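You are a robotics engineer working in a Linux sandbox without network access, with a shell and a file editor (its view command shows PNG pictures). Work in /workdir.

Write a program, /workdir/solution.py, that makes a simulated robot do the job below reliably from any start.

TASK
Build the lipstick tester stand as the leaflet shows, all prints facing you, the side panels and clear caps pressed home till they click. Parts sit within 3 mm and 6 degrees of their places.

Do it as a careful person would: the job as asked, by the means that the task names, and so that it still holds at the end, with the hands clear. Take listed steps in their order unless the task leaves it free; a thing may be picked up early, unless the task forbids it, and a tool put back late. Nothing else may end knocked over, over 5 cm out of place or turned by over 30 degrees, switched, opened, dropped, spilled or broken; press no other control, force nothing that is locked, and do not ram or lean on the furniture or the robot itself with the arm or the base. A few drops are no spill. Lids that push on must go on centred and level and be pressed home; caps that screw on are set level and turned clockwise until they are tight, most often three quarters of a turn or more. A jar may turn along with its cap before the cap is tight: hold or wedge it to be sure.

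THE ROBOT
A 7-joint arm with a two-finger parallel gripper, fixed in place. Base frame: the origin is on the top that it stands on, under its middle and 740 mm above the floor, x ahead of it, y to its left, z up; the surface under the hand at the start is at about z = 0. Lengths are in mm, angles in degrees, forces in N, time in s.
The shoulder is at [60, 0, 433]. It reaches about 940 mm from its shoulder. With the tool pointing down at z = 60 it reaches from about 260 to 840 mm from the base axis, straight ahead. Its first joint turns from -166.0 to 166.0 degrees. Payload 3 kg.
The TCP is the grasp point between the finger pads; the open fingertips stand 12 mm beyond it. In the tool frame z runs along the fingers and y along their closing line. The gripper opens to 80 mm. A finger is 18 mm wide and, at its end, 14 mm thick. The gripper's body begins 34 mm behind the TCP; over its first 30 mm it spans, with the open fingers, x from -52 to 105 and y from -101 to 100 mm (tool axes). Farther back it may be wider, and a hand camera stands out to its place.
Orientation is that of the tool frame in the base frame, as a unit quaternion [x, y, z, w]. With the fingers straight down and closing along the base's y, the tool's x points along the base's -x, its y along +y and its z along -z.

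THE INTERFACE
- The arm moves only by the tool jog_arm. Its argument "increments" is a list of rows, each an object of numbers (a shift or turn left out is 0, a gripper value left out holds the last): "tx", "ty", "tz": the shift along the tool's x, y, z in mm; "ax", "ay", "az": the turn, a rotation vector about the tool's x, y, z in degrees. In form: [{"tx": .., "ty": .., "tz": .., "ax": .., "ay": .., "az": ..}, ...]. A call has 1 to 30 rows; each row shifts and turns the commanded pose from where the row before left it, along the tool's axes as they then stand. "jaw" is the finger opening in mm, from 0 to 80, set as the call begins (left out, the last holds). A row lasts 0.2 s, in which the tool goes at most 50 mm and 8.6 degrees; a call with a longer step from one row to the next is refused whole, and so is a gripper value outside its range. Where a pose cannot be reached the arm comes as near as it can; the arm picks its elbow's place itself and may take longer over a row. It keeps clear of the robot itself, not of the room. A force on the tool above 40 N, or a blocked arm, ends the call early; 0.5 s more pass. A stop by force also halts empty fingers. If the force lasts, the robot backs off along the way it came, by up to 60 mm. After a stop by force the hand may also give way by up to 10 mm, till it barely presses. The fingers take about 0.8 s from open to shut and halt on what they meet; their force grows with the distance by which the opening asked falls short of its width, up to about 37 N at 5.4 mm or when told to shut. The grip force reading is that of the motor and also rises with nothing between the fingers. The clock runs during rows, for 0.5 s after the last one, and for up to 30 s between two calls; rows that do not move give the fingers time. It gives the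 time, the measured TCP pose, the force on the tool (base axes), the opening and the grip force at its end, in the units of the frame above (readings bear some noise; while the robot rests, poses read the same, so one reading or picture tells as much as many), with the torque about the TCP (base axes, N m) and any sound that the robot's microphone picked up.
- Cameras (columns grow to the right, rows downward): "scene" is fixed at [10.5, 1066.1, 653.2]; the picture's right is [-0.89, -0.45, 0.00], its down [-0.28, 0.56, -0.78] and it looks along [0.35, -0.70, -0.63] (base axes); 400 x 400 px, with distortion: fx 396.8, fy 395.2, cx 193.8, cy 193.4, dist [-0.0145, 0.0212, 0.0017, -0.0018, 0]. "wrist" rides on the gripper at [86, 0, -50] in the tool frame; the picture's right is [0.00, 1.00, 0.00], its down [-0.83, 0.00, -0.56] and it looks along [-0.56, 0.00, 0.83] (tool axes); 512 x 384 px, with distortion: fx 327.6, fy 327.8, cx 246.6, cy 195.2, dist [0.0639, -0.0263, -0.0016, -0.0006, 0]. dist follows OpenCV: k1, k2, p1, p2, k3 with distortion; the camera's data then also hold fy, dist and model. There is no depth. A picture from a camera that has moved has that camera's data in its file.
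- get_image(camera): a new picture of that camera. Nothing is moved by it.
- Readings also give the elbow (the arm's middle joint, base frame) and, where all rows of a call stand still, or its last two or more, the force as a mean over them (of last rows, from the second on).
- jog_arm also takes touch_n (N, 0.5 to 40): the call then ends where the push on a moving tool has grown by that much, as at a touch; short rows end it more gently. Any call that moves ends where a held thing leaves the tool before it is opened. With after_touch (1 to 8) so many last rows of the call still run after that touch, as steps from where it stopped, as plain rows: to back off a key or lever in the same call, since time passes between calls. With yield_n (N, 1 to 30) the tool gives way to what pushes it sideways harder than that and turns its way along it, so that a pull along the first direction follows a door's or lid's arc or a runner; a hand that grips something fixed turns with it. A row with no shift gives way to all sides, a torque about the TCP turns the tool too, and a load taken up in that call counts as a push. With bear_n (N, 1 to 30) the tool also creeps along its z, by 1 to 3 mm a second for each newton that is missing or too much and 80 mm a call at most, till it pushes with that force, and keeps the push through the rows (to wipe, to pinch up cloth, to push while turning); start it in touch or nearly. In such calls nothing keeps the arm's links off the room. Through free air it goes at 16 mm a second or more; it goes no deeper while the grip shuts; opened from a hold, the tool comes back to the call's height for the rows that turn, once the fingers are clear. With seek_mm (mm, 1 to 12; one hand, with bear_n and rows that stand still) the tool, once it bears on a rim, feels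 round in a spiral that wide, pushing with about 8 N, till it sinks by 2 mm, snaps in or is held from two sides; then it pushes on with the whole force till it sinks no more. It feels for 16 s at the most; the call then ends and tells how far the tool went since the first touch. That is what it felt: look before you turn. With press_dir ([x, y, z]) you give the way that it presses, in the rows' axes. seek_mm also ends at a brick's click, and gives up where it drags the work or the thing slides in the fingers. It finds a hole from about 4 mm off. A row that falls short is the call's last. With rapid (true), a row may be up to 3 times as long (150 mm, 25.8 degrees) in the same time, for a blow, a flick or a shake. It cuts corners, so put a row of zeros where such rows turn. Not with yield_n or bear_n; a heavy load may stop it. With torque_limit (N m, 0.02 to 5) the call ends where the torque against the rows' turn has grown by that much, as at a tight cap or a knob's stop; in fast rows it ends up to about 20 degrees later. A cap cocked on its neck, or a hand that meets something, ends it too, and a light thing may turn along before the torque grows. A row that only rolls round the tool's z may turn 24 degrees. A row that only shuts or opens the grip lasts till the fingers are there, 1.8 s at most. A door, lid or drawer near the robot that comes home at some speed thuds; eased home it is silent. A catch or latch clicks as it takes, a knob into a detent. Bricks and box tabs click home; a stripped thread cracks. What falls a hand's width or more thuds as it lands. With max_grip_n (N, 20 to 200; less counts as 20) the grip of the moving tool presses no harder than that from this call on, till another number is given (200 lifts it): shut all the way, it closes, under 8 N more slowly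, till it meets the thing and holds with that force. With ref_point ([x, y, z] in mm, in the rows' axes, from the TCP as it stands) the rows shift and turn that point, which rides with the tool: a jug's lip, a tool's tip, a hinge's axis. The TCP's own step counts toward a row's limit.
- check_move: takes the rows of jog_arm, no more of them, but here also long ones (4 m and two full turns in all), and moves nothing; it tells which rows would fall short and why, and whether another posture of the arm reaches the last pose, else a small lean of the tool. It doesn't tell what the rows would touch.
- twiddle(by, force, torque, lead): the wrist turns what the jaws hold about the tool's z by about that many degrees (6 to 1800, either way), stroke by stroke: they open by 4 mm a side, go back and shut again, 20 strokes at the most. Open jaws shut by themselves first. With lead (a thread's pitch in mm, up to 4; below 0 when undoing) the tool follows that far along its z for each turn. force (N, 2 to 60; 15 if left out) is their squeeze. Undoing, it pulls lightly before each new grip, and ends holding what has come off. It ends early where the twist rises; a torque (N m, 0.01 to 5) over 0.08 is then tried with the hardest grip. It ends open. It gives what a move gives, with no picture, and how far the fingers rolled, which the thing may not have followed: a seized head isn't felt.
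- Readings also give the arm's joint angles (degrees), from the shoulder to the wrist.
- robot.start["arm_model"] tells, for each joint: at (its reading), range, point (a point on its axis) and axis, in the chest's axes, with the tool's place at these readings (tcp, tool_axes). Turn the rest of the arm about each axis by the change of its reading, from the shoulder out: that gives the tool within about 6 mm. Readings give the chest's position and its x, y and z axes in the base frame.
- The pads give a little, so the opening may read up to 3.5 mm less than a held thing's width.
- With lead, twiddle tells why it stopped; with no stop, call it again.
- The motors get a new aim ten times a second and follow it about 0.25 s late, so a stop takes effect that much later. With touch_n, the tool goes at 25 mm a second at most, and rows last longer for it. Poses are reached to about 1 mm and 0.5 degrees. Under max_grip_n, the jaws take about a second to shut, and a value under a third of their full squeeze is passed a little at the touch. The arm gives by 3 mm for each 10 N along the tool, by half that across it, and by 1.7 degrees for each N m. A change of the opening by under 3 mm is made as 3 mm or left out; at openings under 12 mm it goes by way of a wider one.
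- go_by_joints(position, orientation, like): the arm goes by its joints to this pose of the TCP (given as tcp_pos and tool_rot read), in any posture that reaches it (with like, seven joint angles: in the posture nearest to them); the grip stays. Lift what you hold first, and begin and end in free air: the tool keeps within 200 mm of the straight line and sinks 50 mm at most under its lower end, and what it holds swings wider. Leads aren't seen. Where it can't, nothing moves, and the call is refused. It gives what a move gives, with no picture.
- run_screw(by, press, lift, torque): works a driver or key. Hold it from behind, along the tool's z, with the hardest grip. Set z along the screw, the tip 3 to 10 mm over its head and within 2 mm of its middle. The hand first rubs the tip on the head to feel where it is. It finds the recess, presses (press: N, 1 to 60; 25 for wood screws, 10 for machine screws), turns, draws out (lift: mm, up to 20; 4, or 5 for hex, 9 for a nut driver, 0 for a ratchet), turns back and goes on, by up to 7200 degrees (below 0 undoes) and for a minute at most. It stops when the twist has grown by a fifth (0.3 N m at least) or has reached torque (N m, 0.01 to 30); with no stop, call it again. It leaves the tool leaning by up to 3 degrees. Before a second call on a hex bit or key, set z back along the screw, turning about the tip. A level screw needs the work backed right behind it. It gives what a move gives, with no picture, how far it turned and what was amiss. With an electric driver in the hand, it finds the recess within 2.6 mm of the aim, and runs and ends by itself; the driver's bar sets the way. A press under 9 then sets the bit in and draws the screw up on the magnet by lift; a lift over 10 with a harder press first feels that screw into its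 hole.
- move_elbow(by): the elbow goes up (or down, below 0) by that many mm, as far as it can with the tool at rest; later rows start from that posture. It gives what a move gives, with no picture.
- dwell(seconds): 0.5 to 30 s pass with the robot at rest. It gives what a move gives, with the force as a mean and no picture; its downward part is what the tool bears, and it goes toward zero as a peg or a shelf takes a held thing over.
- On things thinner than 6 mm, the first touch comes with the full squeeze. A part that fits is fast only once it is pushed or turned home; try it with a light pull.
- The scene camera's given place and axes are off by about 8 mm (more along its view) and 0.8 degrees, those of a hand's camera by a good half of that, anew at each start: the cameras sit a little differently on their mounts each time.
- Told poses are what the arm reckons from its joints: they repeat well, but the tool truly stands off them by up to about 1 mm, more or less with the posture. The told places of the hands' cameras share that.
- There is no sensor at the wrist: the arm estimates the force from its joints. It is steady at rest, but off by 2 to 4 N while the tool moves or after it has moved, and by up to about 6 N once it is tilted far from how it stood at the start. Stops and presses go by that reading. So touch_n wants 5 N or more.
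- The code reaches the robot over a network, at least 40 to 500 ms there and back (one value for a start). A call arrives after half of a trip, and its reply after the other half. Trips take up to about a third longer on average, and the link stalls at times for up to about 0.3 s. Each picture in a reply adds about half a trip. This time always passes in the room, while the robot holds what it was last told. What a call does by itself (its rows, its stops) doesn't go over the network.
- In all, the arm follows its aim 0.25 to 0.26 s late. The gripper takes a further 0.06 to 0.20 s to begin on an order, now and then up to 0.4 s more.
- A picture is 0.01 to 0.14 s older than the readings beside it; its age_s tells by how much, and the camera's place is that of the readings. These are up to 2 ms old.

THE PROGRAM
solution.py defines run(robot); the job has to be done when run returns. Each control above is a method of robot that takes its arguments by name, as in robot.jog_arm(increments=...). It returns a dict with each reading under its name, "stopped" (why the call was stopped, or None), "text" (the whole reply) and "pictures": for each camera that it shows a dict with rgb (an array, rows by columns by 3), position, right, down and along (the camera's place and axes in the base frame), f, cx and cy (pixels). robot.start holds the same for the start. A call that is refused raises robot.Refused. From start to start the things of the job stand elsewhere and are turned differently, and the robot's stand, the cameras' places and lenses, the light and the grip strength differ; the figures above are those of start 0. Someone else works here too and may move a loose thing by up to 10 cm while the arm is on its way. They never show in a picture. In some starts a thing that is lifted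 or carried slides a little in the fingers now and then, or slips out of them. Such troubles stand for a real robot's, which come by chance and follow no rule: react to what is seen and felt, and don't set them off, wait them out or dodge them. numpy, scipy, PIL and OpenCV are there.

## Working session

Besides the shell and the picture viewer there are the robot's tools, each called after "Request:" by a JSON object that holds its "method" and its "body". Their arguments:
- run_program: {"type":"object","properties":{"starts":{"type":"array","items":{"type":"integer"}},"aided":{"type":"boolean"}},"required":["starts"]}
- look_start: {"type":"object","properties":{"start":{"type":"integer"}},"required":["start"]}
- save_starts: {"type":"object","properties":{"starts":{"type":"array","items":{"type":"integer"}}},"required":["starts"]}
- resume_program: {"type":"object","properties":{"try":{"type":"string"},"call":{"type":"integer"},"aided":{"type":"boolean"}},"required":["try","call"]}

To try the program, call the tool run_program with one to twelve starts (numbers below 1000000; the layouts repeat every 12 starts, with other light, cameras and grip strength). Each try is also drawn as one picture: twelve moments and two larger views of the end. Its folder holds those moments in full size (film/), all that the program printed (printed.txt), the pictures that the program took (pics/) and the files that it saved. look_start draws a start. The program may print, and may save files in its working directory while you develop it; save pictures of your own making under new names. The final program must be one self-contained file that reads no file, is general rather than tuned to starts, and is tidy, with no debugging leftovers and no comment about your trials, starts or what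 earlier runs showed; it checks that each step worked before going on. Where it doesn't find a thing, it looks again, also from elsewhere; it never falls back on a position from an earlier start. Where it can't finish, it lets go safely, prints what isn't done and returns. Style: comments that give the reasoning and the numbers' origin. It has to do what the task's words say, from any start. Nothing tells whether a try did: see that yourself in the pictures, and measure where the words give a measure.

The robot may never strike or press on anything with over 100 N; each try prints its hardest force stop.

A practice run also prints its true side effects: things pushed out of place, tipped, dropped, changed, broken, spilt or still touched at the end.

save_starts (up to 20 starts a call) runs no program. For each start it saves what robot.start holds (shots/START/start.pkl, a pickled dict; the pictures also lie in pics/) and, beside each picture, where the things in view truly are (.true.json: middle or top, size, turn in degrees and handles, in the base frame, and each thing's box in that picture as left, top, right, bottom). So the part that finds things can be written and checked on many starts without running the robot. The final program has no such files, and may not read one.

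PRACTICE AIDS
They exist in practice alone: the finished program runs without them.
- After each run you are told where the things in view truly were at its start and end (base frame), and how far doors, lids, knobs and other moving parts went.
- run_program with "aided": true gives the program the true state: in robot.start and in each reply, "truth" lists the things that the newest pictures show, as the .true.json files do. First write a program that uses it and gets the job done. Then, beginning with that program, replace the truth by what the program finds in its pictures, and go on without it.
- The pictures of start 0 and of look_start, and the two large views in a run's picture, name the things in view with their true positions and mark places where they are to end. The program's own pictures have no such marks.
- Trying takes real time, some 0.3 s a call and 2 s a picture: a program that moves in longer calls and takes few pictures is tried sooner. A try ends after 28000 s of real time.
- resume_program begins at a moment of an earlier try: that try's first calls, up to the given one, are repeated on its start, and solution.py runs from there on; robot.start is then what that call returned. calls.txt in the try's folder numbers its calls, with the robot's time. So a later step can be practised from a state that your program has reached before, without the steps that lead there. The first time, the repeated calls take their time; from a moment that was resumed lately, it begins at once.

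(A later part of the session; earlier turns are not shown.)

```bash
cd /workdir && cat src/f_job.py; cat tracer.py droptest.py ov.py tr.sh ed.py
```

```text
# ------------------------------------------------------------------- the job

# pose: in the plinth's frame; depth: from the rim to home; rise: where the way in begins.
Seat = namedtuple('Seat', 'kind pose depth rise')
# The leaflet's steps, with the places measured on the plinth, panels and bars.
# The white bar goes first, as the grey one would be in the hand's way.
HOLES = [shift(x - 28.5, y, z) for y, z in ((16.5, 74.5), (-39.5, 38.5)) for x in (-54, 0, 54)]
LIPSTICKS = [Seat(shade, hole, 13.5, 35) for shade, hole in zip(SHADES, HOLES)]
STEPS = [
    [Seat('panel', shift(x, -11.5, 8), 12, 35) for x in (-123.5, 66.5)],
    [Seat('white', shift(-28.5, -39.5, 34), 22, 45)],
    [Seat('grey', shift(-28.5, 16.5, 70), 22, 45)],
    LIPSTICKS[:3],
    LIPSTICKS[3:],
    [Seat('cap', raised(hole, 35.5), 21, 55) for hole in HOLES],
    [Seat('pot', shift(111.5, -26.5, 10), 10, 30)],
    [Seat('card', shift(-28.5, 60, 6), 14, 34)],
]
CLICKING = ('panel', 'cap')


class Job:
    def __init__(self, robot):
        self.arm = Arm(robot)
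        self.scout = Scout(self.arm)
        self.planner = Planner(self.arm, self.scout)
        self.origin = None  # where the held thing was taken from

    def loose(self, kind=None):
        return [t for t in self.arm.things if t.kind in KIT and t.kind != 'tray' and not t.seat
                and kind in (None, t.kind)]

    def fitted(self, seat):
        return next((t for t in self.arm.things if t.seat is seat), None)

    def pose_of(self, seat):
        return self.scout.plinth.pose @ seat.pose

    def hosts(self, seat):
        """The lipstick that a cap goes over, which is no obstacle to the fingers round the cap."""
        return [t for t in self.arm.things if seat.kind == 'cap' and t.seat and t.kind in SHADES
                and norm(t.seat.pose[:2, 3] - seat.pose[:2, 3]) < 1]

    # ---- single moves

    def pick(self, thing, way, views):
        """Go near, see that the thing is still there, and take it."""
        arm, before, middle, (_, grasp, stance) = self.arm, thing.pose, thing.middle(), way
        arm.jaws(stance.opening)
        arm.travel(stance.start, stance.q)
        view = self.scout.snap()
        if len(outline(thing, view, arm.bodies())[0]) > 30:
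            if self.scout.refine(thing, [view]) < FOUND or norm(thing.middle() - middle) > 7:
                thing.pose = before
                if not thing.steady:
                    raise Lost(thing)
            elif thing.askew or thing.kind == 'card':  # one view can't tell a lean
                self.scout.refine(thing, views + [view])
        goal = thing.pose @ inv(before) @ stance.pose
        arm.line(goal @ shift(z=-45))
        arm.jog(goal, step=5, touch_n=9)
        if arm.is_at(goal, 2.5):
            arm.jaws(0, max_grip_n=20 if thing.kind == 'cap' else 200)  # a cap's wall is thin
        if not (arm.is_at(goal, 4) and max(grasp.width - 3.5, 1) < arm.width < grasp.width + grasp.slack + 1.5):
            arm.jaws(stance.opening)
            arm.line(goal @ shift(z=-55))
            raise Lost(thing)
        arm.held, arm.hold, arm.grip, self.origin = thing, hold_of(grasp), arm.width, goal @ inv(grasp.pose)
        arm.line(raised(goal, 20), step=15)

    def hover(self, target, rise, but=()):
        """Carry the load to above its target. Gives the stance."""
        arm = self.arm
        stance = self.planner.stances(arm.held, [target], [Grasp(inv(arm.hold), arm.grip, 0)], rise, but)[0][0]
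        if stance.pose is None:
            raise NoWay('there is no room to set it down')
        arm.travel(stance.start, stance.q)
        return stance

    def bear(self, force, **options):
        self.arm.jog(self.arm.aim, bear_n=force, press_dir=(-self.arm.pose[2, :3]).tolist(), **options)

    def press_till_click(self):
        """Caps click at 14 to 18 N and panels under 25 N; the force reading may be 4 N off."""
        for force in (23, 30):
            if not self.arm.clicked:
                self.bear(force, still=8)

    def feel_in(self, goal, depth):
        """Lower the load till it touches, then ease it in: first by a push, which
        the chamfers guide, then by a spiral. Gives how high it stays, and if it is in.
        A load that has slid in the fingers touches early and stays high, but sinks as far."""
        arm = self.arm
        arm.jog(raised(goal, -6), step=2.5, touch_n=5)
        gap = first = (arm.pose - goal)[2, 3]
        for options in (dict(still=8), dict(still=2, seek_mm=3)):
            if max(2.5, first - depth + 2.5) < gap < depth + 14 and depth:
                self.bear(12, **options)
                gap = (arm.pose - goal)[2, 3]
        return gap, -5 < gap < max(depth - 4.5, first - 0.6 * depth)

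    def let_go(self, pose, opening, rise):
        arm = self.arm
        thing, arm.held = arm.held, None
        thing.pose = pose
        if thing.kind == 'card':  # it tips over in its slot from 0.9 degrees on, so steady it
            arm.jaws(6.5, still=8)
        else:
            arm.jaws(opening)
        arm.line(raised(arm.pose, rise), step=15)

    def set_down(self, rest):
        stance = self.hover(rest, 35)
        slotted = self.arm.held.kind in ('panel', 'card') and rest[2, 2] > 0.99  # back into the rack
        self.feel_in(stance.pose, (26 - rest[2, 3]) * slotted)
        self.arm.held.margin = 1.0
        self.let_go(rest, stance.opening, 35)

    def stand_is_there(self, view):
        """False if the picture shows the stand's place, but not its edges there."""
        found = []
        for thing in self.arm.things:
            if thing is self.scout.plinth or (thing.seat and thing.kind != 'cap'):
                points, *edges = outline(thing, view, self.arm.bodies() + [self.arm.held])
                if len(points):
                    offsets, trust = find_edges(view, *edges, 4)
                    depths = norm(apply(thing.pose, points) - view.eye())
                    found += list(trust * (np.abs(offsets) * depths / view.focal[0] < 2))
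        return len(found) < 60 or np.mean(found) > 0.15

    def insert(self, seat):
        """Put the load into its seat, measuring the stand anew after a miss."""
        arm, thing = self.arm, self.arm.held
        for attempt in range(3):
            if attempt:
                self.scout.check_stand()
            stance = self.hover(self.pose_of(seat), seat.rise, self.hosts(seat))
            if attempt or self.stand_is_there(self.scout.snap()):
                arm.clicked = False
                gap, inside = self.feel_in(stance.pose, seat.depth)
                if inside:
                    if seat.kind == 'panel':
                        self.press_till_click()
                    thing.seat, thing.home, thing.askew = seat, arm.clicked or seat.kind not in CLICKING, gap > 2.5
                    self.let_go(self.pose_of(seat), stance.opening, seat.rise)
                    return
                arm.line(stance.start, step=10)
        thing.sure = False
        if seat.kind == 'cap' and gap > seat.depth + 14:  # its lid has met the lipstick's tip
            over = inv(thing.pose) @ flipped(thing)
            arm.hold, self.origin = arm.hold @ over, self.origin @ over
        raise Trouble('it does not go in')

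    def press(self, thing):
        """Press a part home with the shut fingertips, till it clicks."""
        arm = self.arm
        top = apply(thing.pose, [0, 12, 62] if thing.kind == 'panel' else [0, 0, thing.height])
        tools = np.array([shift(*top + tip_depth(lean) * Z) @ hand_down(yaw, lean)
                          for lean in (0, 10, -10) for yaw in range(0, 360, 15)])
        q, cost = arm.kin.postures(raised(tools, 20))
        room = arm.hand_room(tools, 0, [thing, *self.hosts(thing.seat)])
        cost += np.where(room > 2, -room / 10, np.inf) + 3 * (tools[:, 2, 2] > -0.999) + np.abs(q - arm.q).max(1) / 90
        k = np.argmin(cost)
        if not np.isfinite(cost[k]):
            raise Trouble('there is no room to press')
        arm.travel(raised(tools[k], 35))
        arm.jaws(0, max_grip_n=20)
        arm.clicked = False
        arm.jog(raised(tools[k], -3), step=2.5, touch_n=5)
        gap = (arm.pose - tools[k])[2, 3]
        if arm.reply['stopped'] and gap < thing.seat.depth:
            self.press_till_click()
        gap = (arm.pose - tools[k])[2, 3]
        arm.line(raised(tools[k], 35))
        thing.home = arm.clicked
        if not arm.clicked and abs(gap) > 3:
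            raise Lost(thing)

    @staticmethod
    def sits(thing, target):
        """If a thing is within the task's 3 mm and 6 degrees of a pose."""
        miss = untwist(inv(target) @ thing.pose)
        return (norm(thing.middle() - apply(target, thing.height / 2 * Z)) < 3
                and (angle(thing.pose[:3, 2], Z) if thing.round else norm(miss[3:])) < 6)

    def verify(self, thing):
        """See that a part sits in its seat. A click is proof enough; if not
        even its height was felt, it takes two views to tell."""
        views = []
        for _ in range(3):
            views.append(self.scout.check_stand(thing, views))
            seen = Thing(thing.kind, thing.pose)
            seen.askew, seen.seat = thing.askew, thing.seat
            share = fit(seen, views, self.arm.bodies([thing]), *self.scout.leeway(seen))
            if (thing.home and thing.kind in CLICKING
                    or share > FOUND and self.sits(seen, thing.pose) and len(views) > thing.askew):
                thing.askew = False
                return
        if share < 0.3:
            raise Lost(thing)
        thing.seat, thing.home, thing.pose, thing.askew = None, False, seen.pose, True
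        raise Trouble(f'the {thing.kind} does not sit well')

    # ---- whole parts

    def move_aside(self, thing):
        """Move a round part to a free place in front of the stand."""
        seat = next(s for step in STEPS for s in step if s.kind == thing.kind and not self.fitted(s))
        views = self.scout.inspect(thing)
        way, rest = self.planner.plan(thing, self.pose_of(seat), seat.rise, self.hosts(seat), -np.inf)
        self.pick(thing, way, views)
        self.set_down(rest)

    def is_barred(self, thing):
        """If the parts that are fitted before this one would keep the hand from it."""
        last = next(k for k, step in enumerate(STEPS) if any(seat.kind == thing.kind for seat in step))
        built, others = [Thing(s.kind, self.pose_of(s), 3) for step in STEPS[:last + 1] for s in step], self.loose()
        self.arm.things += built
        barred = self.planner.ease(thing, others)
        del self.arm.things[-len(built):]
        return barred > 12 and barred > self.planner.ease(thing, others) + 2

    def clear_back(self):
        """Move forward, while there is room, the parts that the stand would bar the hand from."""
        for _ in range(3):
            for thing in self.loose():
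                if thing.round and not thing.cleared and thing in self.arm.things:
                    thing.cleared = not self.is_barred(thing) or self.attempt(self.move_aside, thing)
                    if not thing.cleared and thing in self.arm.things:
                        self.make_room(thing)

    def make_room(self, thing):
        """Move a neighbour that keeps the hand from a part."""
        near = [t for t in self.loose() if t.round and t is not thing and thing.distance(t.middle()) < 140]
        near.sort(key=lambda t: (self.planner.ease(thing, [t]), thing.distance(t.middle())))
        return any(self.attempt(self.move_aside, other) for other in near[:3])

    def mount(self, seat):
        """Bring one part to its seat, if need be by way of the table, and make it fast."""
        thing = self.fitted(seat)
        if not thing:
            thing = min(self.loose(seat.kind), key=lambda t: (t.mishaps, norm(t.middle())), default=None)
            thing = thing or self.scout.find_again(seat.kind, [])
            thing.mishaps += 1
            for limit in (9, 25, np.inf):
                views = self.scout.inspect(thing)
                target = self.pose_of(seat)
                if self.sits(thing, target):  # it was only lost from sight
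                    thing.seat, thing.pose, thing.home = seat, target, seat.kind not in CLICKING
                    break
                try:
                    way, rest = self.planner.plan(thing, target, seat.rise, self.hosts(seat), limit)
                except NoWay:
                    if thing.mishaps > 1:
                        self.make_room(thing)
                    raise
                self.pick(thing, way, views)
                if rest is target:
                    self.insert(seat)
                    break
                self.set_down(rest)
        if not thing.home:
            self.press(thing)
        if seat.kind != 'cap' or not thing.home:
            self.verify(thing)

    def recover(self, lost):
        """Find a lost thing at once, for till then it is an unknown obstacle."""
        old = lost.thing
        new = self.scout.find_again(old.kind, lost.places)
        new.mishaps, new.steady = old.mishaps, norm(new.middle() - old.middle()) < 4

    def attempt(self, action, *arguments):
        """Do something; if it goes wrong, get the hand free and find what is lost. Gives if it worked."""
        arm = self.arm
        try:
            action(*arguments)
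            return True
        except Lost as lost:
            print(f'Looking again: {lost}.')
            arm.things.remove(lost.thing)
            self.attempt(self.recover, lost)
        except (Trouble, arm.robot.Refused) as trouble:
            print(f'Trying again: {trouble}.')
            if arm.held and action not in (self.set_down, self.give_up_load):
                if not self.attempt(self.set_down, self.origin) and arm.held:
                    self.attempt(self.give_up_load)
        return False

    def give_up_load(self):
        """Lower the load on to whatever is under it, and open."""
        arm, thing = self.arm, self.arm.held
        arm.jog(raised(arm.pose, 15 - arm.pose[2, 3]), step=5, touch_n=6)
        self.let_go(arm.pose @ arm.hold, arm.grip + 12, 40)
        raise Lost(thing)

    def build(self):
        """Gives the seats that stay empty."""
        if not any(self.attempt(self.scout.survey) for _ in range(3)):
            return [seat for step in STEPS for seat in step]
        for step in STEPS:
            self.clear_back()
            todo = list(step)
            for _ in range(6):
                todo = [seat for seat in todo if not self.attempt(self.mount, seat)]
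            if todo:
                break
        return [seat for step in STEPS for seat in step if not (self.fitted(seat) and self.fitted(seat).home)]


def run(robot):
    job = Job(robot)
    try:
        left = job.build()
        print('Not done: ' + ', '.join(seat.kind for seat in left) if left else 'The stand is built.')
    except (Trouble, robot.Refused) as trouble:
        print(f'Not done: the whole stand, as {trouble}')
    if job.scout.plinth:
        job.attempt(job.scout.check_stand)
# development tracing of core's methods
import core,time,traceback,numpy as np,pickle,functools,sys
from core import *
import dev
D={'depth':0,'robot':None,'job':None,'t0':time.process_time()}
def ps(T):
    if abs(T[2,2])>0.9: return '(%.1f %.1f %.1f y%.1f%s)'%(*T[:3,3],heading(T[:,0]),'' if T[2,2]>0.9995 else ' t%.1f'%angle(T[:3,2],Z))
    return '(%.1f %.1f %.1f top>%.0f t%.0f)'%(*T[:3,3],heading(T[:,2]),angle(T[:3,2],Z))
def fmt(a):
    if isinstance(a,Thing): return a.kind+ps(a.pose)
    if isinstance(a,Seat): return 'seat:%s(%.0f,%.0f)'%(a.kind,*a.pose[:2,3])
    if isinstance(a,Grasp): return 'grasp(%.0f %.0f %.0f lean%.0f c%.1f)'%(*a.pose[:3,3],angle(a.pose[:3,2],-Z),a.cost)
    if isinstance(a,Way): return 'way(c%.1f %s yaw%.0f tilt%.0f %s o%.0f)'%(a.cost,fmt(a.grasp),heading(-a.stance.pose[:,0]),angle(a.stance.pose[:3,2],-Z),'slack%d'%a.grasp.slack if a.grasp.slack else '',a.stance.opening)
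    if isinstance(a,Stance): return 'stance(c%.1f o%s)'%(a.cost,a.opening)
    if isinstance(a,View): return 'V%d'%getattr(a,'n',-1)
    if isinstance(a,np.ndarray): return ps(a) if a.shape==(4,4) else (str(a.round(1).tolist()) if a.size<8 else 'arr')
    if isinstance(a,(list,tuple)): return '['+' '.join(fmt(x) for x in a[:6])+']'
    if isinstance(a,(float,np.floating)): return '%.2f'%a
    return str(a)[:40]
def say(*a):
    r=D['robot']; print('%4d %5.0f %4.0f'%(r.n,r.last['time'],time.process_time()-D['t0']),' '*D['depth']+' '.join(a),file=D['out'],flush=True)
def wrap(cls,name,enter=False):
    f=getattr(cls,name)
    @functools.wraps(f)
    def g(*a,**k):
        args=' '.join(fmt(x) for x in (a[1:] if isinstance(cls,type) else a[:2]))
        if enter: say('>',name,args); D['depth']+=1
        try: r=f(*a,**k)
        except Exception as e:
            if enter: D['depth']-=1
            say('!',name,type(e).__name__,str(e)); raise
        if enter: D['depth']-=1
        else: say(name,args,'->',fmt(r),*( ['now',fmt(a[1])] if name in('refine','calibrate') else ['now',fmt(a[0])] if name=='fit' else []))
        return r
    setattr(cls,name,g)
def install(robot,out):
    D['robot']=robot; D['out']=out
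    if D.get('done'): return
    D['done']=1
    snap=Scout.snap
    def s(self):
        v=snap(self); v.n=D['robot'].n
        if D.get('states') is not None:
            pickle.dump((v.n,[(t.kind,t.pose) for t in self.arm.things if t is not self.arm.held],self.camera.slant,self.camera.wood,self.arm.width,(self.arm.held.kind,self.arm.pose@self.arm.hold) if self.arm.held else None,[(t.margin,t.sure,t.askew) for t in self.arm.things if t is not self.arm.held],self.table),D['states']); D['states'].flush()
        return v
    Scout.snap=s
    for n in 'survey find_plinth overview inspect check_stand find_again'.split(): wrap(Scout,n,True)
    for n in 'search calibrate refine'.split(): wrap(Scout,n)
    for n in 'mount pick insert press verify move_aside clear_back make_room set_down give_up_load'.split(): wrap(Job,n,True)
    for n in 'feel_in stand_is_there is_barred'.split(): wrap(Job,n)
    wrap(Planner,'plan')
    for k,f in list(FACING.items()):
        def g(t,v,o,f=f):
            r=f(t,v,o); say('facing',fmt(t),fmt(v),fmt(float(r))); return r
        FACING[k]=g
    fit0=core.fit
    def fit1(t,views,*a,**k):
        r=fit0(t,views,*a,**k)
        if sys._getframe(1).f_code.co_name in('verify',):
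            j=D['job']; ref=j.arm.pose@j.arm.hold if j.arm.held is t else None
            say(' fit',fmt(t),fmt(r),*(['d',fmt(untwist(inv(ref)@t.pose))] if ref is not None else []))
        return r
    core.fit=fit1
    init=Job.__init__
    def i(self,r): init(self,r); D['job']=self
    Job.__init__=i
def run(robot):
    r=dev.Log(robot); D['states']=open('states.pkl','wb'); install(r,open('trace.txt','w'))
    try: core.run(r)
    except Exception: traceback.print_exc(file=sys.stdout); traceback.print_exc(file=D['out'])
    print('calls',r.n,'time',r.last['time'],'cpu',round(time.process_time()-D['t0']))
    j=D['job']
    if j.scout.plinth: print('plinth',ps(j.scout.plinth.pose))
# dev: drop each of the chosen kinds once on its way, to practise the recovery
import core,tracer,numpy as np
from core import *
def run(robot,kinds=('panel','panel','white','grey'),steps=3):
    g=np.random.default_rng(int(abs(robot.start['pictures']['wrist']['f'])*1000)); todo=list(kinds); del core.STEPS[steps:]
    insert=Job.insert; seen=set()
    def ins(s,seat):
        arm=s.arm; t=arm.held
        if t.kind in todo and id(seat) not in seen:
            todo.remove(t.kind); seen.add(id(seat)); where=g.choice(['lift','mid','mid','hover'])
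            st=s.planner.stances(t,[s.pose_of(seat)],[Grasp(inv(arm.hold),arm.grip,0)],seat.rise,s.hosts(seat))[0][0]
            if where=='lift': arm.line(raised(arm.pose,g.uniform(20,60)))
            elif where=='hover': arm.travel(st.start,st.q)
            else:
                lift,stops=arm.route(st.start,st.q)
                if lift: arm.line(raised(arm.pose,lift))
                path=np.vstack([np.linspace(a,b,10) for a,b in zip(stops,stops[1:])]); k=int(g.uniform(0.25,0.85)*len(path))
                for q in stops[1:k//10+1]: arm.swing(q)
                arm.swing(path[k])
            arm.held=None; arm.jog(arm.aim@shift(*g.normal(0,6,2)),jaw=arm.width+25.,still=5); print('DROP',t.kind,where,arm.pose[:3,3].round())
            raise Lost(t,[arm.pose[:3,3]])
        insert(s,seat)
    Job.insert=ins; Job.clear_back=lambda s:None
    tracer.run(robot)
# overlay the program's beliefs on logged pictures: ov.py DIR n n n ...
import sys,pickle,cv2,numpy as np,dev,core
from core import *
def states(d):
    S={}
    with open(d+'/states.pkl','rb') as f:
        while True:
            try: s=pickle.load(f); S[s[0]]=s
            except Exception: return S
def view_of(L,S,n,m=None):
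    st=L[0][3]; cam=Camera(st['pictures']['wrist'],rigid(Rotation.from_quat(st['tool_rot']).as_matrix(),st['tcp_pos']))
    s=S[m or n]; cam.slant=s[2]; cam.wood=s[3]
    return View(L[n][3]['pictures']['wrist'],cam,S[n][4])
def world(d,n,at=None):
    L=dev.readlog(d); S=states(d); s=S[max(k for k in S if k<=n)]
    class R: start=L[0][3]
    j=Job(R); arm=j.arm
    arm.things=[Thing(k,p,{'leaflet':4,'easel':5,'rack':2,'mount':4,'column':10}.get(k,1.0 if k in KIT else 0)) for k,p in s[1]]
    if len(s)>6:
        for t,x in zip(arm.things,s[6]): t.margin,t.sure,t.askew=x
        j.scout.table=s[7]
    j.scout.camera.slant,j.scout.camera.wood=s[2],s[3]
    j.scout.plinth=next((t for t in arm.things if t.kind=='plinth'),None)
    arm.take([e[3] for e in L[:(at or n)+1] if 'tcp_pos' in e[3]][-1]); arm.aim=arm.pose
    return j,L,S
def draw(v,things,sc=1):
    im=cv2.resize(v.rgb.astype(np.uint8),None,fx=sc,fy=sc,interpolation=cv2.INTER_CUBIC)
    for t in things:
        if t.coloured:
            p=outline(t,v,[o for o in things if o.kind not in('unseen','goods','sign','easel')])[1]
            for x,y in ((p+0.5)*sc-0.5).round().astype(int): cv2.circle(im,(int(x),int(y)),0 if sc<2 else 1,(0,255,0),-1)
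    return im
def grid(ims,cols):
    while len(ims)%cols: ims.append(ims[0]*0)
    return np.vstack([np.hstack(ims[i:i+cols]) for i in range(0,len(ims),cols)])
if __name__=='__main__':
    d=sys.argv[1]; L=dev.readlog(d); S=states(d); ims=[]; a=sys.argv[2:]
    sc=2 if len(a)<3 else 1
    for x in a:
        raw=x.endswith('r'); x=x.rstrip('r')
        n=int(x.split(':')[0]); m=int(x.split(':')[1]) if ':' in x else n
        m=min(k for k in S if k>=m) if m<=max(S) else max(S)
        v=view_of(L,S,n,m); T=[Thing(k,p) for k,p in S[m][1]]+([Thing(*S[n][5])] if S[n][5] else [])
        im=draw(v,[] if raw else T,sc); cv2.putText(im,str(n),(4,16),0,0.6,(255,0,0),2); ims.append(im)
    cv2.imwrite('v/ov.png',grid(ims,min(3,len(ims)) if len(ims)!=4 else 2)[...,::-1])
# short trace: tr.sh DIR from to
awk -v a=${2:-0} -v b=${3:-99999} '$1>=a && $1<=b' $1/trace.txt | grep -v ' fit \| refine \|facing\|> inspect\|> pick\|> check_stand\|gauge V[0-9]* -> False\|there V[0-9]* -> True\|> verify\|> insert\|> overview' | sed 's/  */ /g' | cut -c1-${4:-150}
def sub(p,*pairs):
    p='/workdir/src/'+p; s=open(p).read()
    for a,b in zip(pairs[::2],pairs[1::2]):
        assert s.count(a)==1,(p,a,s.count(a)); s=s.replace(a,b)
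    open(p,'w').write(s)
def between(p,a,b,new):
    p='/workdir/src/'+p; s=open(p).read(); assert s.count(a)==1,(a,s.count(a)); i=s.index(a); j=s.index(b,i+1) if b else len(s)
    open(p,'w').write(s[:i]+new+s[j:])
```

```bash
cd /workdir && ls; ls -d */030* 030* 2>/dev/null; cat sim.py
```

```text
__pycache__
build.sh
cal0.npy
cal0.py
calall.py
calib.pkl
capdata.pkl
capdata.py
capf.pkl
capf.py
capg.py
caps.pkl
capview.py
collect.py
core.py
crop.py
crops.py
data.py
dev.py
droptest.py
ed.py
ex.py
geo.py
gmm.py
kin.py
lg.py
lib0.py
m1.py
nw.py
ov.py
pics
replay.py
runs
sheet.py
shots
show.py
sim.py
simall.txt
simtr
solution.py
src
st2.py
start0
stats.pkl
stats.py
t1.py
t10.py
t11.py
t12.py
t13.py
t14.py
t15.py
t16.py
t17.py
t18.py
t19.py
t2.py
t20.py
t21.py
t22.py
t23.py
t24.py
t25.py
t3.py
t4.py
t5.py
t6.py
t7.py
t8.pkl
t8.py
t9.py
tab.py
tr.sh
tracer.py
v
why.py
runs/030_start3
runs/030_start7
# planning-only simulator on surveyed worlds: sim.py layout[:seed] ...
import os; os.environ['OMP_NUM_THREADS']='1'; os.environ['OPENBLAS_NUM_THREADS']='1'
import sys,pickle,time,io,contextlib,glob,traceback,core,tracer
from core import *
class Fake:
    class Refused(Exception): pass
    def __init__(s,start):
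        s.start=start; s.kin=Kinematics(start); s.q=np.array(start['joint angles']); s.w=80.; s.n=0; s.last={'time':0}; s.stop=0; s.bad=[]
        s.aim=s.kin.forward(s.q[None])[0][0]
    def reply(s):
        T=s.kin.forward(s.q[None])[0][0]; s.n+=1
        return {'tcp_pos':T[:3,3].tolist(),'tool_rot':Rotation.from_matrix(T[:3,:3]).as_quat().tolist(),'joint angles':s.q.tolist(),'width':s.w,'stopped':None}
    def jog_arm(s,increments,jaw=None,**k):
        for r in increments:
            s.aim=s.aim@twist(np.array([r[a] for a in('tx','ty','tz','ax','ay','az')]))
            s.q=s.kin.solve(s.aim[None],s.q)[0][0]
        if jaw is not None: s.w=max(jaw,s.stop)
        return s.reply()
    def go_by_joints(s,position,orientation,like):
        s.aim=rigid(Rotation.from_quat(orientation).as_matrix(),position); s.q=np.array(like); return s.reply()
class V:
    def __init__(s,e): s.e=e
    def eye(s): return s.e
def patch():
    Scout.snap=lambda s:V(apply(s.arm.pose,[86,0,-50]))
    Scout.refine=lambda s,t,v:0.6
    Scout.check_stand=(lambda f:lambda s,*a,**k:f(s,*a,**k))(Scout.check_stand)
    core.outline=lambda *a:([],); core.fit=lambda *a,**k:0.6
    for k in FACING: FACING[k]=lambda *a:2.0
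    Job.stand_is_there=lambda s,v:True
    def feel(s,goal,depth): s.arm.line(goal,step=10); return 0.0,True
    Job.feel_in=feel
    def click(s): s.arm.clicked=True
    Job.press_till_click=click
    pick=Job.pick
    def p(s,t,w,v):
        s.arm.robot.stop=w.grasp.width
        try: pick(s,t,w,v)
        finally: s.arm.robot.stop=0
    Job.pick=p
    press=Job.press
    def pr(s,t):
        try: press(s,t)
        except Lost: pass
        t.home=True
    Job.press=pr
def load(n,seed=0):
    f=[f for f in sorted(glob.glob('/workdir/runs/*/world.pkl')) if int(f.split('start')[1].split('/')[0])%12==n and len(pickle.load(open(f,'rb'))['things'])>27][-1]
    w=pickle.load(open(f,'rb')); r=Fake(w['start']); j=Job(r); arm=j.arm; arm.things=[]
    for k,p,m,sure,askew in w['things']:
        if k=="cap" and p[2,2]<-0.9: p=flipped(Thing(k,p))
        t=Thing(k,p,m); t.sure,t.askew=sure,askew; arm.things.append(t)
    j.scout.table=w['table']; j.scout.plinth=next(t for t in arm.things if t.kind=='plinth'); j.scout.survey=lambda:None
    if not any(t.kind=='wall' for t in arm.things):
        lf=next(t for t in arm.things if t.kind=='leaflet'); gd=next(t for t in arm.things if t.kind=='goods')
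        arm.things.append(Thing('wall',shift(*lf.pose[:2,3])@turn('z',heading(-gd.pose[:,0]))@shift(y=185)))
    if seed:
        g=np.random.default_rng(seed*100+n); P=j.scout.plinth.pose
        for t in j.loose():
            if t.kind in('panel','card'): continue
            for _ in range(200):
                m=t.middle(); d=g.uniform(-70,70,2); T=shift(*(m[:2]+d))@turn('z',g.uniform(-180,180) if t.round else g.uniform(-30,30))@shift(*-m[:2])@t.pose
                T[2,3]=T[2,3] if T[2,3]>8 else 0
                pts=apply(T,t.skin(6)); mid=apply(T,[0,0,t.height/2]); loc=apply(inv(P),mid)
                if room_around(pts[None],[o for o in arm.things if o is not t])[0]>12 and j.scout.inland(mid[None])[0]>15 and 260<norm(mid[:2]) and norm(mid[:2]-[60,0])<868 and loc[0]<200 and loc[1]<190: t.pose=T; break
    return j
def one(a):
    n,seed=(list(map(int,a.split(':')))+[0])[:2]; j=load(n,seed); t0=time.process_time(); out=io.StringIO()
    os.makedirs('/workdir/simtr',exist_ok=True); tracer.D['states']=None; tracer.D['job']=j; tracer.D['depth']=0; tracer.install(j.arm.robot,open(f'/workdir/simtr/{n}_{seed}.txt','w'))
    with contextlib.redirect_stdout(out):
        try: left=j.build()
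        except Exception: traceback.print_exc(file=out); left=[]
    from collections import Counter
    tr=open(f'/workdir/simtr/{n}_{seed}.txt').read()
    return f"{a}: left {[s.kind for s in left][:4]} calls {j.arm.robot.n} cpu {time.process_time()-t0:.0f} aside {tr.count('> move_aside')} down {tr.count('> set_down')} {dict(Counter(out.getvalue().splitlines()))}"
if __name__=='__main__':
    from multiprocessing import Pool
    patch()
    for r in Pool(2).imap(one,sys.argv[1:]): print(r,flush=True)
```

```bash
cd /workdir && sh tr.sh runs/030_start7 100 999 170 | head -120; cat runs/030_start7/printed.txt | tail -30
```

```text
 100 179 64 ! insert Lost the panel is not where it should be
 100 179 64 ! mount Lost the panel is not where it should be
 100 179 64 > find_again panel [[259.8, -267.3, 219.2]]
 110 191 66 search panel [V103 V107 V110] arr -> [panel(208.1 -301.6 23.0 top>-111 t90) 0.34]
 110 191 67 search panel [V103 V107 V110] arr -> [panel(212.6 -357.0 61.6 top>55 t127) 0.06]
 110 191 67 > mount seat:panel(-124,-12)
 113 195 72 plan panel(207.7 -301.3 23.0 top>-111 t90) (458.4 -357.2 8.0 y-179.6) 35 [] 9 -> [way(c9.3 grasp(-13 -25 24 lean90 c8.8) yaw-21 tilt32 o60) (476.3 -29.3 3.0 t
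 123 215 75 > set_down (476.3 -29.3 3.0 top>30 t90)
 129 230 78 feel_in (509.8 -39.3 16.2 top>-60 t148) 0.00 -> [0.25 False]
 136 238 80 plan panel(476.9 -29.7 3.0 top>30 t90) (458.4 -357.2 8.0 y-179.6) 35 [] 25 -> [way(c10.1 grasp(-13 28 76 lean45 c10.0) yaw30 tilt45 o28) (458.4 -357.2 8.0 y-1
 153 269 85 ! insert Trouble a move fell short (stopped in row 3: the force on the tool passed its limit at 40 N (the readings are from after the stop); the commanded pos
 153 269 85 ! mount Trouble a move fell short (stopped in row 3: the force on the tool passed its limit at 40 N (the readings are from after the stop); the commanded pose
 153 269 85 > set_down (476.2 -28.9 3.0 top>30 t90)
 160 285 87 feel_in (528.4 33.5 16.0 top>-150 t135) 0.00 -> [7.65 False]
 162 287 87 > mount seat:panel(66,-12)
 173 301 91 plan panel(457.9 -357.3 9.9 y-179.7) (268.4 -358.4 8.0 y-179.6) 35 [] 9 -> [way(c0.0 grasp(0 9 56 lean0 c0.0) yaw90 tilt2 o18) (268.4 -358.4 8.0 y-179.6)]
 182 313 91 ! insert Lost the panel is not where it should be
 182 313 91 ! mount Lost the panel is not where it should be
 182 313 91 > find_again panel [[380.5, -367.5, 91.3] [456.7, -367.5, 85.2]]
 193 328 95 search panel [V184 V189 V193] arr -> [panel(373.0 -356.1 23.0 top>180 t90) 0.32]
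 193 328 96 search panel [V184 V189 V193] arr -> [panel(382.8 -361.9 38.7 top>-156 t69) 0.10]
 193 328 96 > mount seat:panel(-124,-12)
 197 335 100 plan panel(372.8 -356.3 23.0 top>180 t90) (458.4 -357.2 8.0 y-179.6) 35 [] 9 -> [way(c19.7 grasp(-13 7 31 lean90 c8.5) yaw90 tilt45 o74) (613.7 28.6 50.0 top
 207 355 102 > set_down (613.7 28.6 50.0 top>-120 t90)
 210 364 105 ! set_down Lost the panel is not where it should be
 210 364 105 ! mount Lost the panel is not where it should be
 210 364 105 > find_again panel [[549.5, -238.1, 128.4] [536.1, -263.6, 125.9]]
 221 378 109 search panel [V213 V217 V221] arr -> [panel(597.7 -203.7 0.0 y-100.4) 0.06]
 221 378 110 search panel [V213 V217 V221] arr -> [panel(609.7 -219.5 98.4 top>-12 t138) 0.18]
 221 378 110 > mount seat:panel(66,-12)
 224 382 115 plan panel(483.5 -25.0 3.0 top>31 t90) (268.4 -358.4 8.0 y-179.6) 35 [] 9 -> [way(c9.4 grasp(-13 25 60 lean45 c9.3) yaw31 tilt45 o62) (268.4 -358.4 8.0 y-179
 241 418 120 feel_in (281.6 -383.3 67.8 top>-180 t135) 12 -> [1.33 True]
 251 435 122 > mount seat:panel(-124,-12)
 260 450 124 ! inspect TypeError can't multiply sequence by non-int of type 'numpy.bool'
 260 450 124 ! mount TypeError can't multiply sequence by non-int of type 'numpy.bool'
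Looking again: the panel is not where it should be.
Trying again: a move fell short (stopped in row 3: the force on the tool passed its limit at 40 N (the readings are from after the stop); the commanded pose is now the measured one).
Looking again: the panel is not where it should be.
Looking again: the panel is not where it should be.
Traceback (most recent call last):
  File "/workdir/tracer.py", line 69, in run
    try: core.run(r)
         ~~~~~~~~^^^
  File "/workdir/core.py", line 1820, in run
    left = job.build()
  File "/workdir/core.py", line 1811, in build
    todo = [seat for seat in todo if not self.attempt(self.mount, seat)]
                                         ~~~~~~~~~~~~^^^^^^^^^^^^^^^^^^
  File "/workdir/core.py", line 1783, in attempt
    action(*arguments)
    ~~~~~~^^^^^^^^^^^^
  File "/workdir/tracer.py", line 28, in g
    try: r=f(*a,**k)
           ~^^^^^^^^
  File "/workdir/core.py", line 1752, in mount
    views = self.scout.inspect(thing)
  File "/workdir/tracer.py", line 28, in g
    try: r=f(*a,**k)
           ~^^^^^^^^
  File "/workdir/core.py", line 1450, in inspect
    self.ghosts += [thing] * thing.steady  # it has been taken for a part twice
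                   ~~~~~~~~^~~~~~~~~~~~~~
TypeError: can't multiply sequence by non-int of type 'numpy.bool'
calls 260 time 450.0 cpu 124
plinth (335.0 -369.4 -0.0 y-179.7)
```

```bash
cd /workdir && sh tr.sh runs/030_start3 60 999 170 | head -150; cat runs/030_start3/printed.txt | tail -30; cat dev.py
```

```text
 62 90 28 plan panel(36.4 -257.5 16.0 y-175.8) (472.7 -379.1 8.0 y-179.6) 35 [] 9 -> [way(c3.3 grasp(0 9 57 lean10 c0.2) yaw-86 tilt10 o18) (472.7 -379.1 8.0 y-179.6)]
 86 132 39 ! insert Lost the panel is not where it should be
 86 132 39 ! mount Lost the panel is not where it should be
 86 132 39 > find_again panel [[483.4, -385.5, 99.8]]
 99 152 44 search panel [V89 V94 V99] arr -> [panel(472.8 -378.8 18.0 y-180.0) 0.26]
 99 152 45 search panel [V89 V94 V99] arr -> [panel(473.0 -377.9 10.0 y-179.7 t2.5) 0.44]
 99 152 45 > mount seat:panel(66,-12)
 104 161 47 plan panel(119.0 -258.1 16.0 y179.5) (282.7 -380.2 8.0 y-179.6) 35 [] 9 -> [way(c1.9 grasp(0 9 57 lean10 c0.2) yaw-91 tilt10 o18) (282.7 -380.2 8.0 y-179.6)]
 118 184 53 ! insert Lost the panel is not where it should be
 118 184 53 ! mount Lost the panel is not where it should be
 118 184 53 > find_again panel [[326.6, -246.8, 181.4]]
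 131 203 57 search panel [V121 V125 V131] arr -> [panel(330.7 -266.8 3.0 top>-164 t90) 0.16]
 131 203 58 search panel [V121 V125 V131] arr -> [panel(326.6 -261.8 21.3 top>-165 t90) 0.37]
 131 203 58 > mount seat:panel(-124,-12)
 144 223 67 plan panel(326.2 -261.9 22.3 top>-165 t91) (472.7 -379.1 8.0 y-179.6) 35 [] 9 -> [way(c9.9 grasp(11 -33 24 lean90 c6.9) yaw-74 tilt36 o60) (450.5 -21.5 50.0 t
 148 231 67 ! pick Lost the panel is not where it should be
 148 231 67 ! mount Lost the panel is not where it should be
 148 231 67 > find_again panel [[285.7, -273.0, 21.9]]
 158 243 70 search panel [V151 V155 V158] arr -> [panel(339.7 -309.8 23.0 top>-165 t90) 0.18]
 158 243 72 search panel [V151 V155 V158] arr -> [panel(326.5 -261.7 22.0 top>-165 t89) 0.37]
 158 243 72 > mount seat:panel(66,-12)
 168 257 74 plan panel(472.6 -378.5 9.8 y-179.6 t2.2) (282.7 -380.2 8.0 y-179.6) 35 [] 9 -> [way(c0.0 grasp(0 9 56 lean0 c0.0) yaw-90 tilt2 o18) (282.7 -380.2 8.0 y-179.6
 182 281 75 feel_in (282.8 -389.2 64.0 y90.4 t180.0) 12 -> [0.10 True]
 188 287 76 > mount seat:panel(-124,-12)
 198 301 83 plan panel(326.3 -261.6 22.1 top>-164 t90) (472.7 -379.0 8.0 y-179.7) 35 [] 9 -> [way(c18.2 grasp(-13 -49 13 lean90 c10.8) yaw-75 tilt35 o38) (386.1 -37.2 3.0
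 209 322 85 > set_down (386.1 -37.2 3.0 top>60 t90)
 215 338 88 feel_in (434.9 -50.3 16.2 top>150 t147) 0.00 -> [-0.13 False]
 229 356 93 plan panel(385.0 -36.9 3.2 top>61 t90) (472.7 -379.0 8.0 y-179.7) 35 [] 25 -> [way(c9.4 grasp(-13 25 59 lean45 c9.1) yaw60 tilt45 o62) (472.7 -379.0 8.0 y-179
 239 377 99 ! insert Lost the panel is not where it should be
 239 377 99 ! mount Lost the panel is not where it should be
 239 377 99 > find_again panel [[391.5, 26.3, 85.0] [391.6, 26.3, 36.4]]
 252 395 104 search panel [V242 V246 V252] arr -> [panel(394.9 -16.3 3.0 top>55 t90) 0.49]
 252 395 104 > mount seat:panel(-124,-12)
 255 398 109 plan panel(395.3 -15.6 3.0 top>55 t90) (472.7 -379.0 8.0 y-179.7) 35 [] 9 -> [way(c9.4 grasp(-13 25 57 lean45 c9.3) yaw55 tilt45 o62) (472.7 -379.0 8.0 y-179
 273 436 116 feel_in (485.9 -403.9 65.2 top>-180 t135) 12 -> [1.54 True]
 285 456 118 > clear_back 
 285 456 118 > mount seat:white(-28,-40)
 288 459 119 plan white(331.2 -165.1 0.0 y174.7) (377.5 -351.4 34.0 y-179.7) 45 [] 9 -> [way(c0.2 grasp(0 0 15 lean0 c0.0) yaw-5 tilt0 o46) (377.5 -351.4 34.0 y-179.7)]
 300 478 123 ! insert Lost the white is not where it should be
 300 478 123 ! mount Lost the white is not where it should be
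 300 478 123 > find_again white [[347.8, -201.6, 107.7]]
 311 493 127 search white [V303 V308 V311] arr -> [white(347.2 -195.4 -0.0 y171.3) 0.66]
 311 493 127 > mount seat:white(-28,-40)
 314 496 127 plan white(347.0 -195.6 -0.0 y171.3) (377.5 -351.4 34.0 y-179.7) 45 [] 9 -> [way(c5.3 grasp(27 0 15 lean0 c2.2) yaw-9 tilt0 o40) (377.5 -351.4 34.0 y-179.7)]
 329 521 131 feel_in (350.5 -351.5 48.7 y-179.7 t180.0) 22 -> [0.80 True]
 334 528 132 > clear_back 
 334 528 132 > mount seat:grey(-28,16)
 338 532 134 plan grey(307.8 -251.7 0.0 y178.0) (377.8 -407.5 70.0 y-179.7) 45 [] 9 -> [way(c8.8 grasp(69 0 17 lean0 c8.2) yaw-2 tilt0 o46) (377.8 -407.5 70.0 y-179.7)]
 352 557 138 ! insert Lost the grey is not where it should be
 352 557 138 ! mount Lost the grey is not where it should be
 352 557 138 > find_again grey [[314.7, -409.3, 132.9]]
 361 568 140 search grey [V354 V358 V361] arr -> [grey(353.0 -410.9 20.0 y0.5) 0.15]
 361 568 140 search grey [V354 V358 V361] arr -> [grey(440.8 -407.8 64.0 top>-167 t32) 0.20]
 361 568 140 > mount seat:grey(-28,16)
 368 580 143 ! inspect TypeError can't multiply sequence by non-int of type 'numpy.bool'
 368 580 143 ! mount TypeError can't multiply sequence by non-int of type 'numpy.bool'
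DROP white mid [ 348. -202.  108.]
Looking again: the white is not where it should be.
DROP grey hover [ 315. -409.  133.]
Looking again: the grey is not where it should be.
Traceback (most recent call last):
  File "/workdir/tracer.py", line 69, in run
    try: core.run(r)
         ~~~~~~~~^^^
  File "/workdir/core.py", line 1820, in run
    left = job.build()
  File "/workdir/core.py", line 1811, in build
    todo = [seat for seat in todo if not self.attempt(self.mount, seat)]
                                         ~~~~~~~~~~~~^^^^^^^^^^^^^^^^^^
  File "/workdir/core.py", line 1783, in attempt
    action(*arguments)
    ~~~~~~^^^^^^^^^^^^
  File "/workdir/tracer.py", line 28, in g
    try: r=f(*a,**k)
           ~^^^^^^^^
  File "/workdir/core.py", line 1752, in mount
    views = self.scout.inspect(thing)
  File "/workdir/tracer.py", line 28, in g
    try: r=f(*a,**k)
           ~^^^^^^^^
  File "/workdir/core.py", line 1450, in inspect
    self.ghosts += [thing] * thing.steady  # it has been taken for a part twice
                   ~~~~~~~~^~~~~~~~~~~~~~
TypeError: can't multiply sequence by non-int of type 'numpy.bool'
calls 368 time 579.8 cpu 143
plinth (349.2 -391.1 -0.0 y-179.7)
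# development helpers: logging proxy and truth
import pickle,time,json
class Log:
    def __init__(s,robot,verbose=True):
        s._r=robot; s.start=robot.start; s.Refused=robot.Refused; s.n=0; s.verbose=verbose; s.last=robot.start; s.f=open('log.pkl','wb'); s.t0=time.time(); s.tag=''; s.err=open('refused.txt','w',buffering=1)
        pickle.dump((0,'start',{},robot.start,''),s.f)
    def __getattr__(s,name):
        def call(**k):
            try: r=getattr(s._r,name)(**k)
            except s.Refused as e:
                print('REFUSED',name,s.last['tcp_pos'],s.last['joint angles'],{a:[round(x,1) for x in b] for a,b in k.items() if a in('position','like')},e,file=s.err); s.n+=1; pickle.dump((s.n,name,k,{'refused':str(e)},s.tag),s.f); raise
            s.n+=1; pickle.dump((s.n,name,k,r,s.tag),s.f); s.f.flush()
            if 'tcp_pos' in r: s.last=r
            if 'leant' in r['text']: print('LEANT',s.n,[a for a in r if 'leant' in a])
            if r.get('truth'): s.truth=r['truth']
            return r
        return call
def readlog(d):
    out=[]
    with open(d+'/log.pkl','rb') as f:
        while True:
            try: out.append(pickle.load(f))
            except Exception: return out
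KIND={'lipstick stand plinth':'plinth','white tier bar':'white','grey tier bar':'grey','header card':'card','applicator pot':'pot','stepped side panel':'panel','clear lipstick cap':'cap','lipstick rack':'tray'}
def kind_of(t): return KIND.get(t['name'],t['name'].split()[0])
def truth_pose(t):
    from core import shift,turn
    c=t['centre']
    if t['tilt']<20: return shift(c[0],c[1],t['foot_top_z'][0])@turn('z',t['yaw'])
    return shift(*c)@turn('z',t['yaw'])@turn('y',t['tilt'])@shift(z=-t['size'][2]/2)
def start_truth(n):
    T={}
    for c in('scene','wrist'):
        for t in json.load(open(f'/workdir/shots/{n%12}/pics/000_{c}.true.json'))['things']: T[(t['name'],tuple(t['centre']))]=t
    return list(T.values())
```

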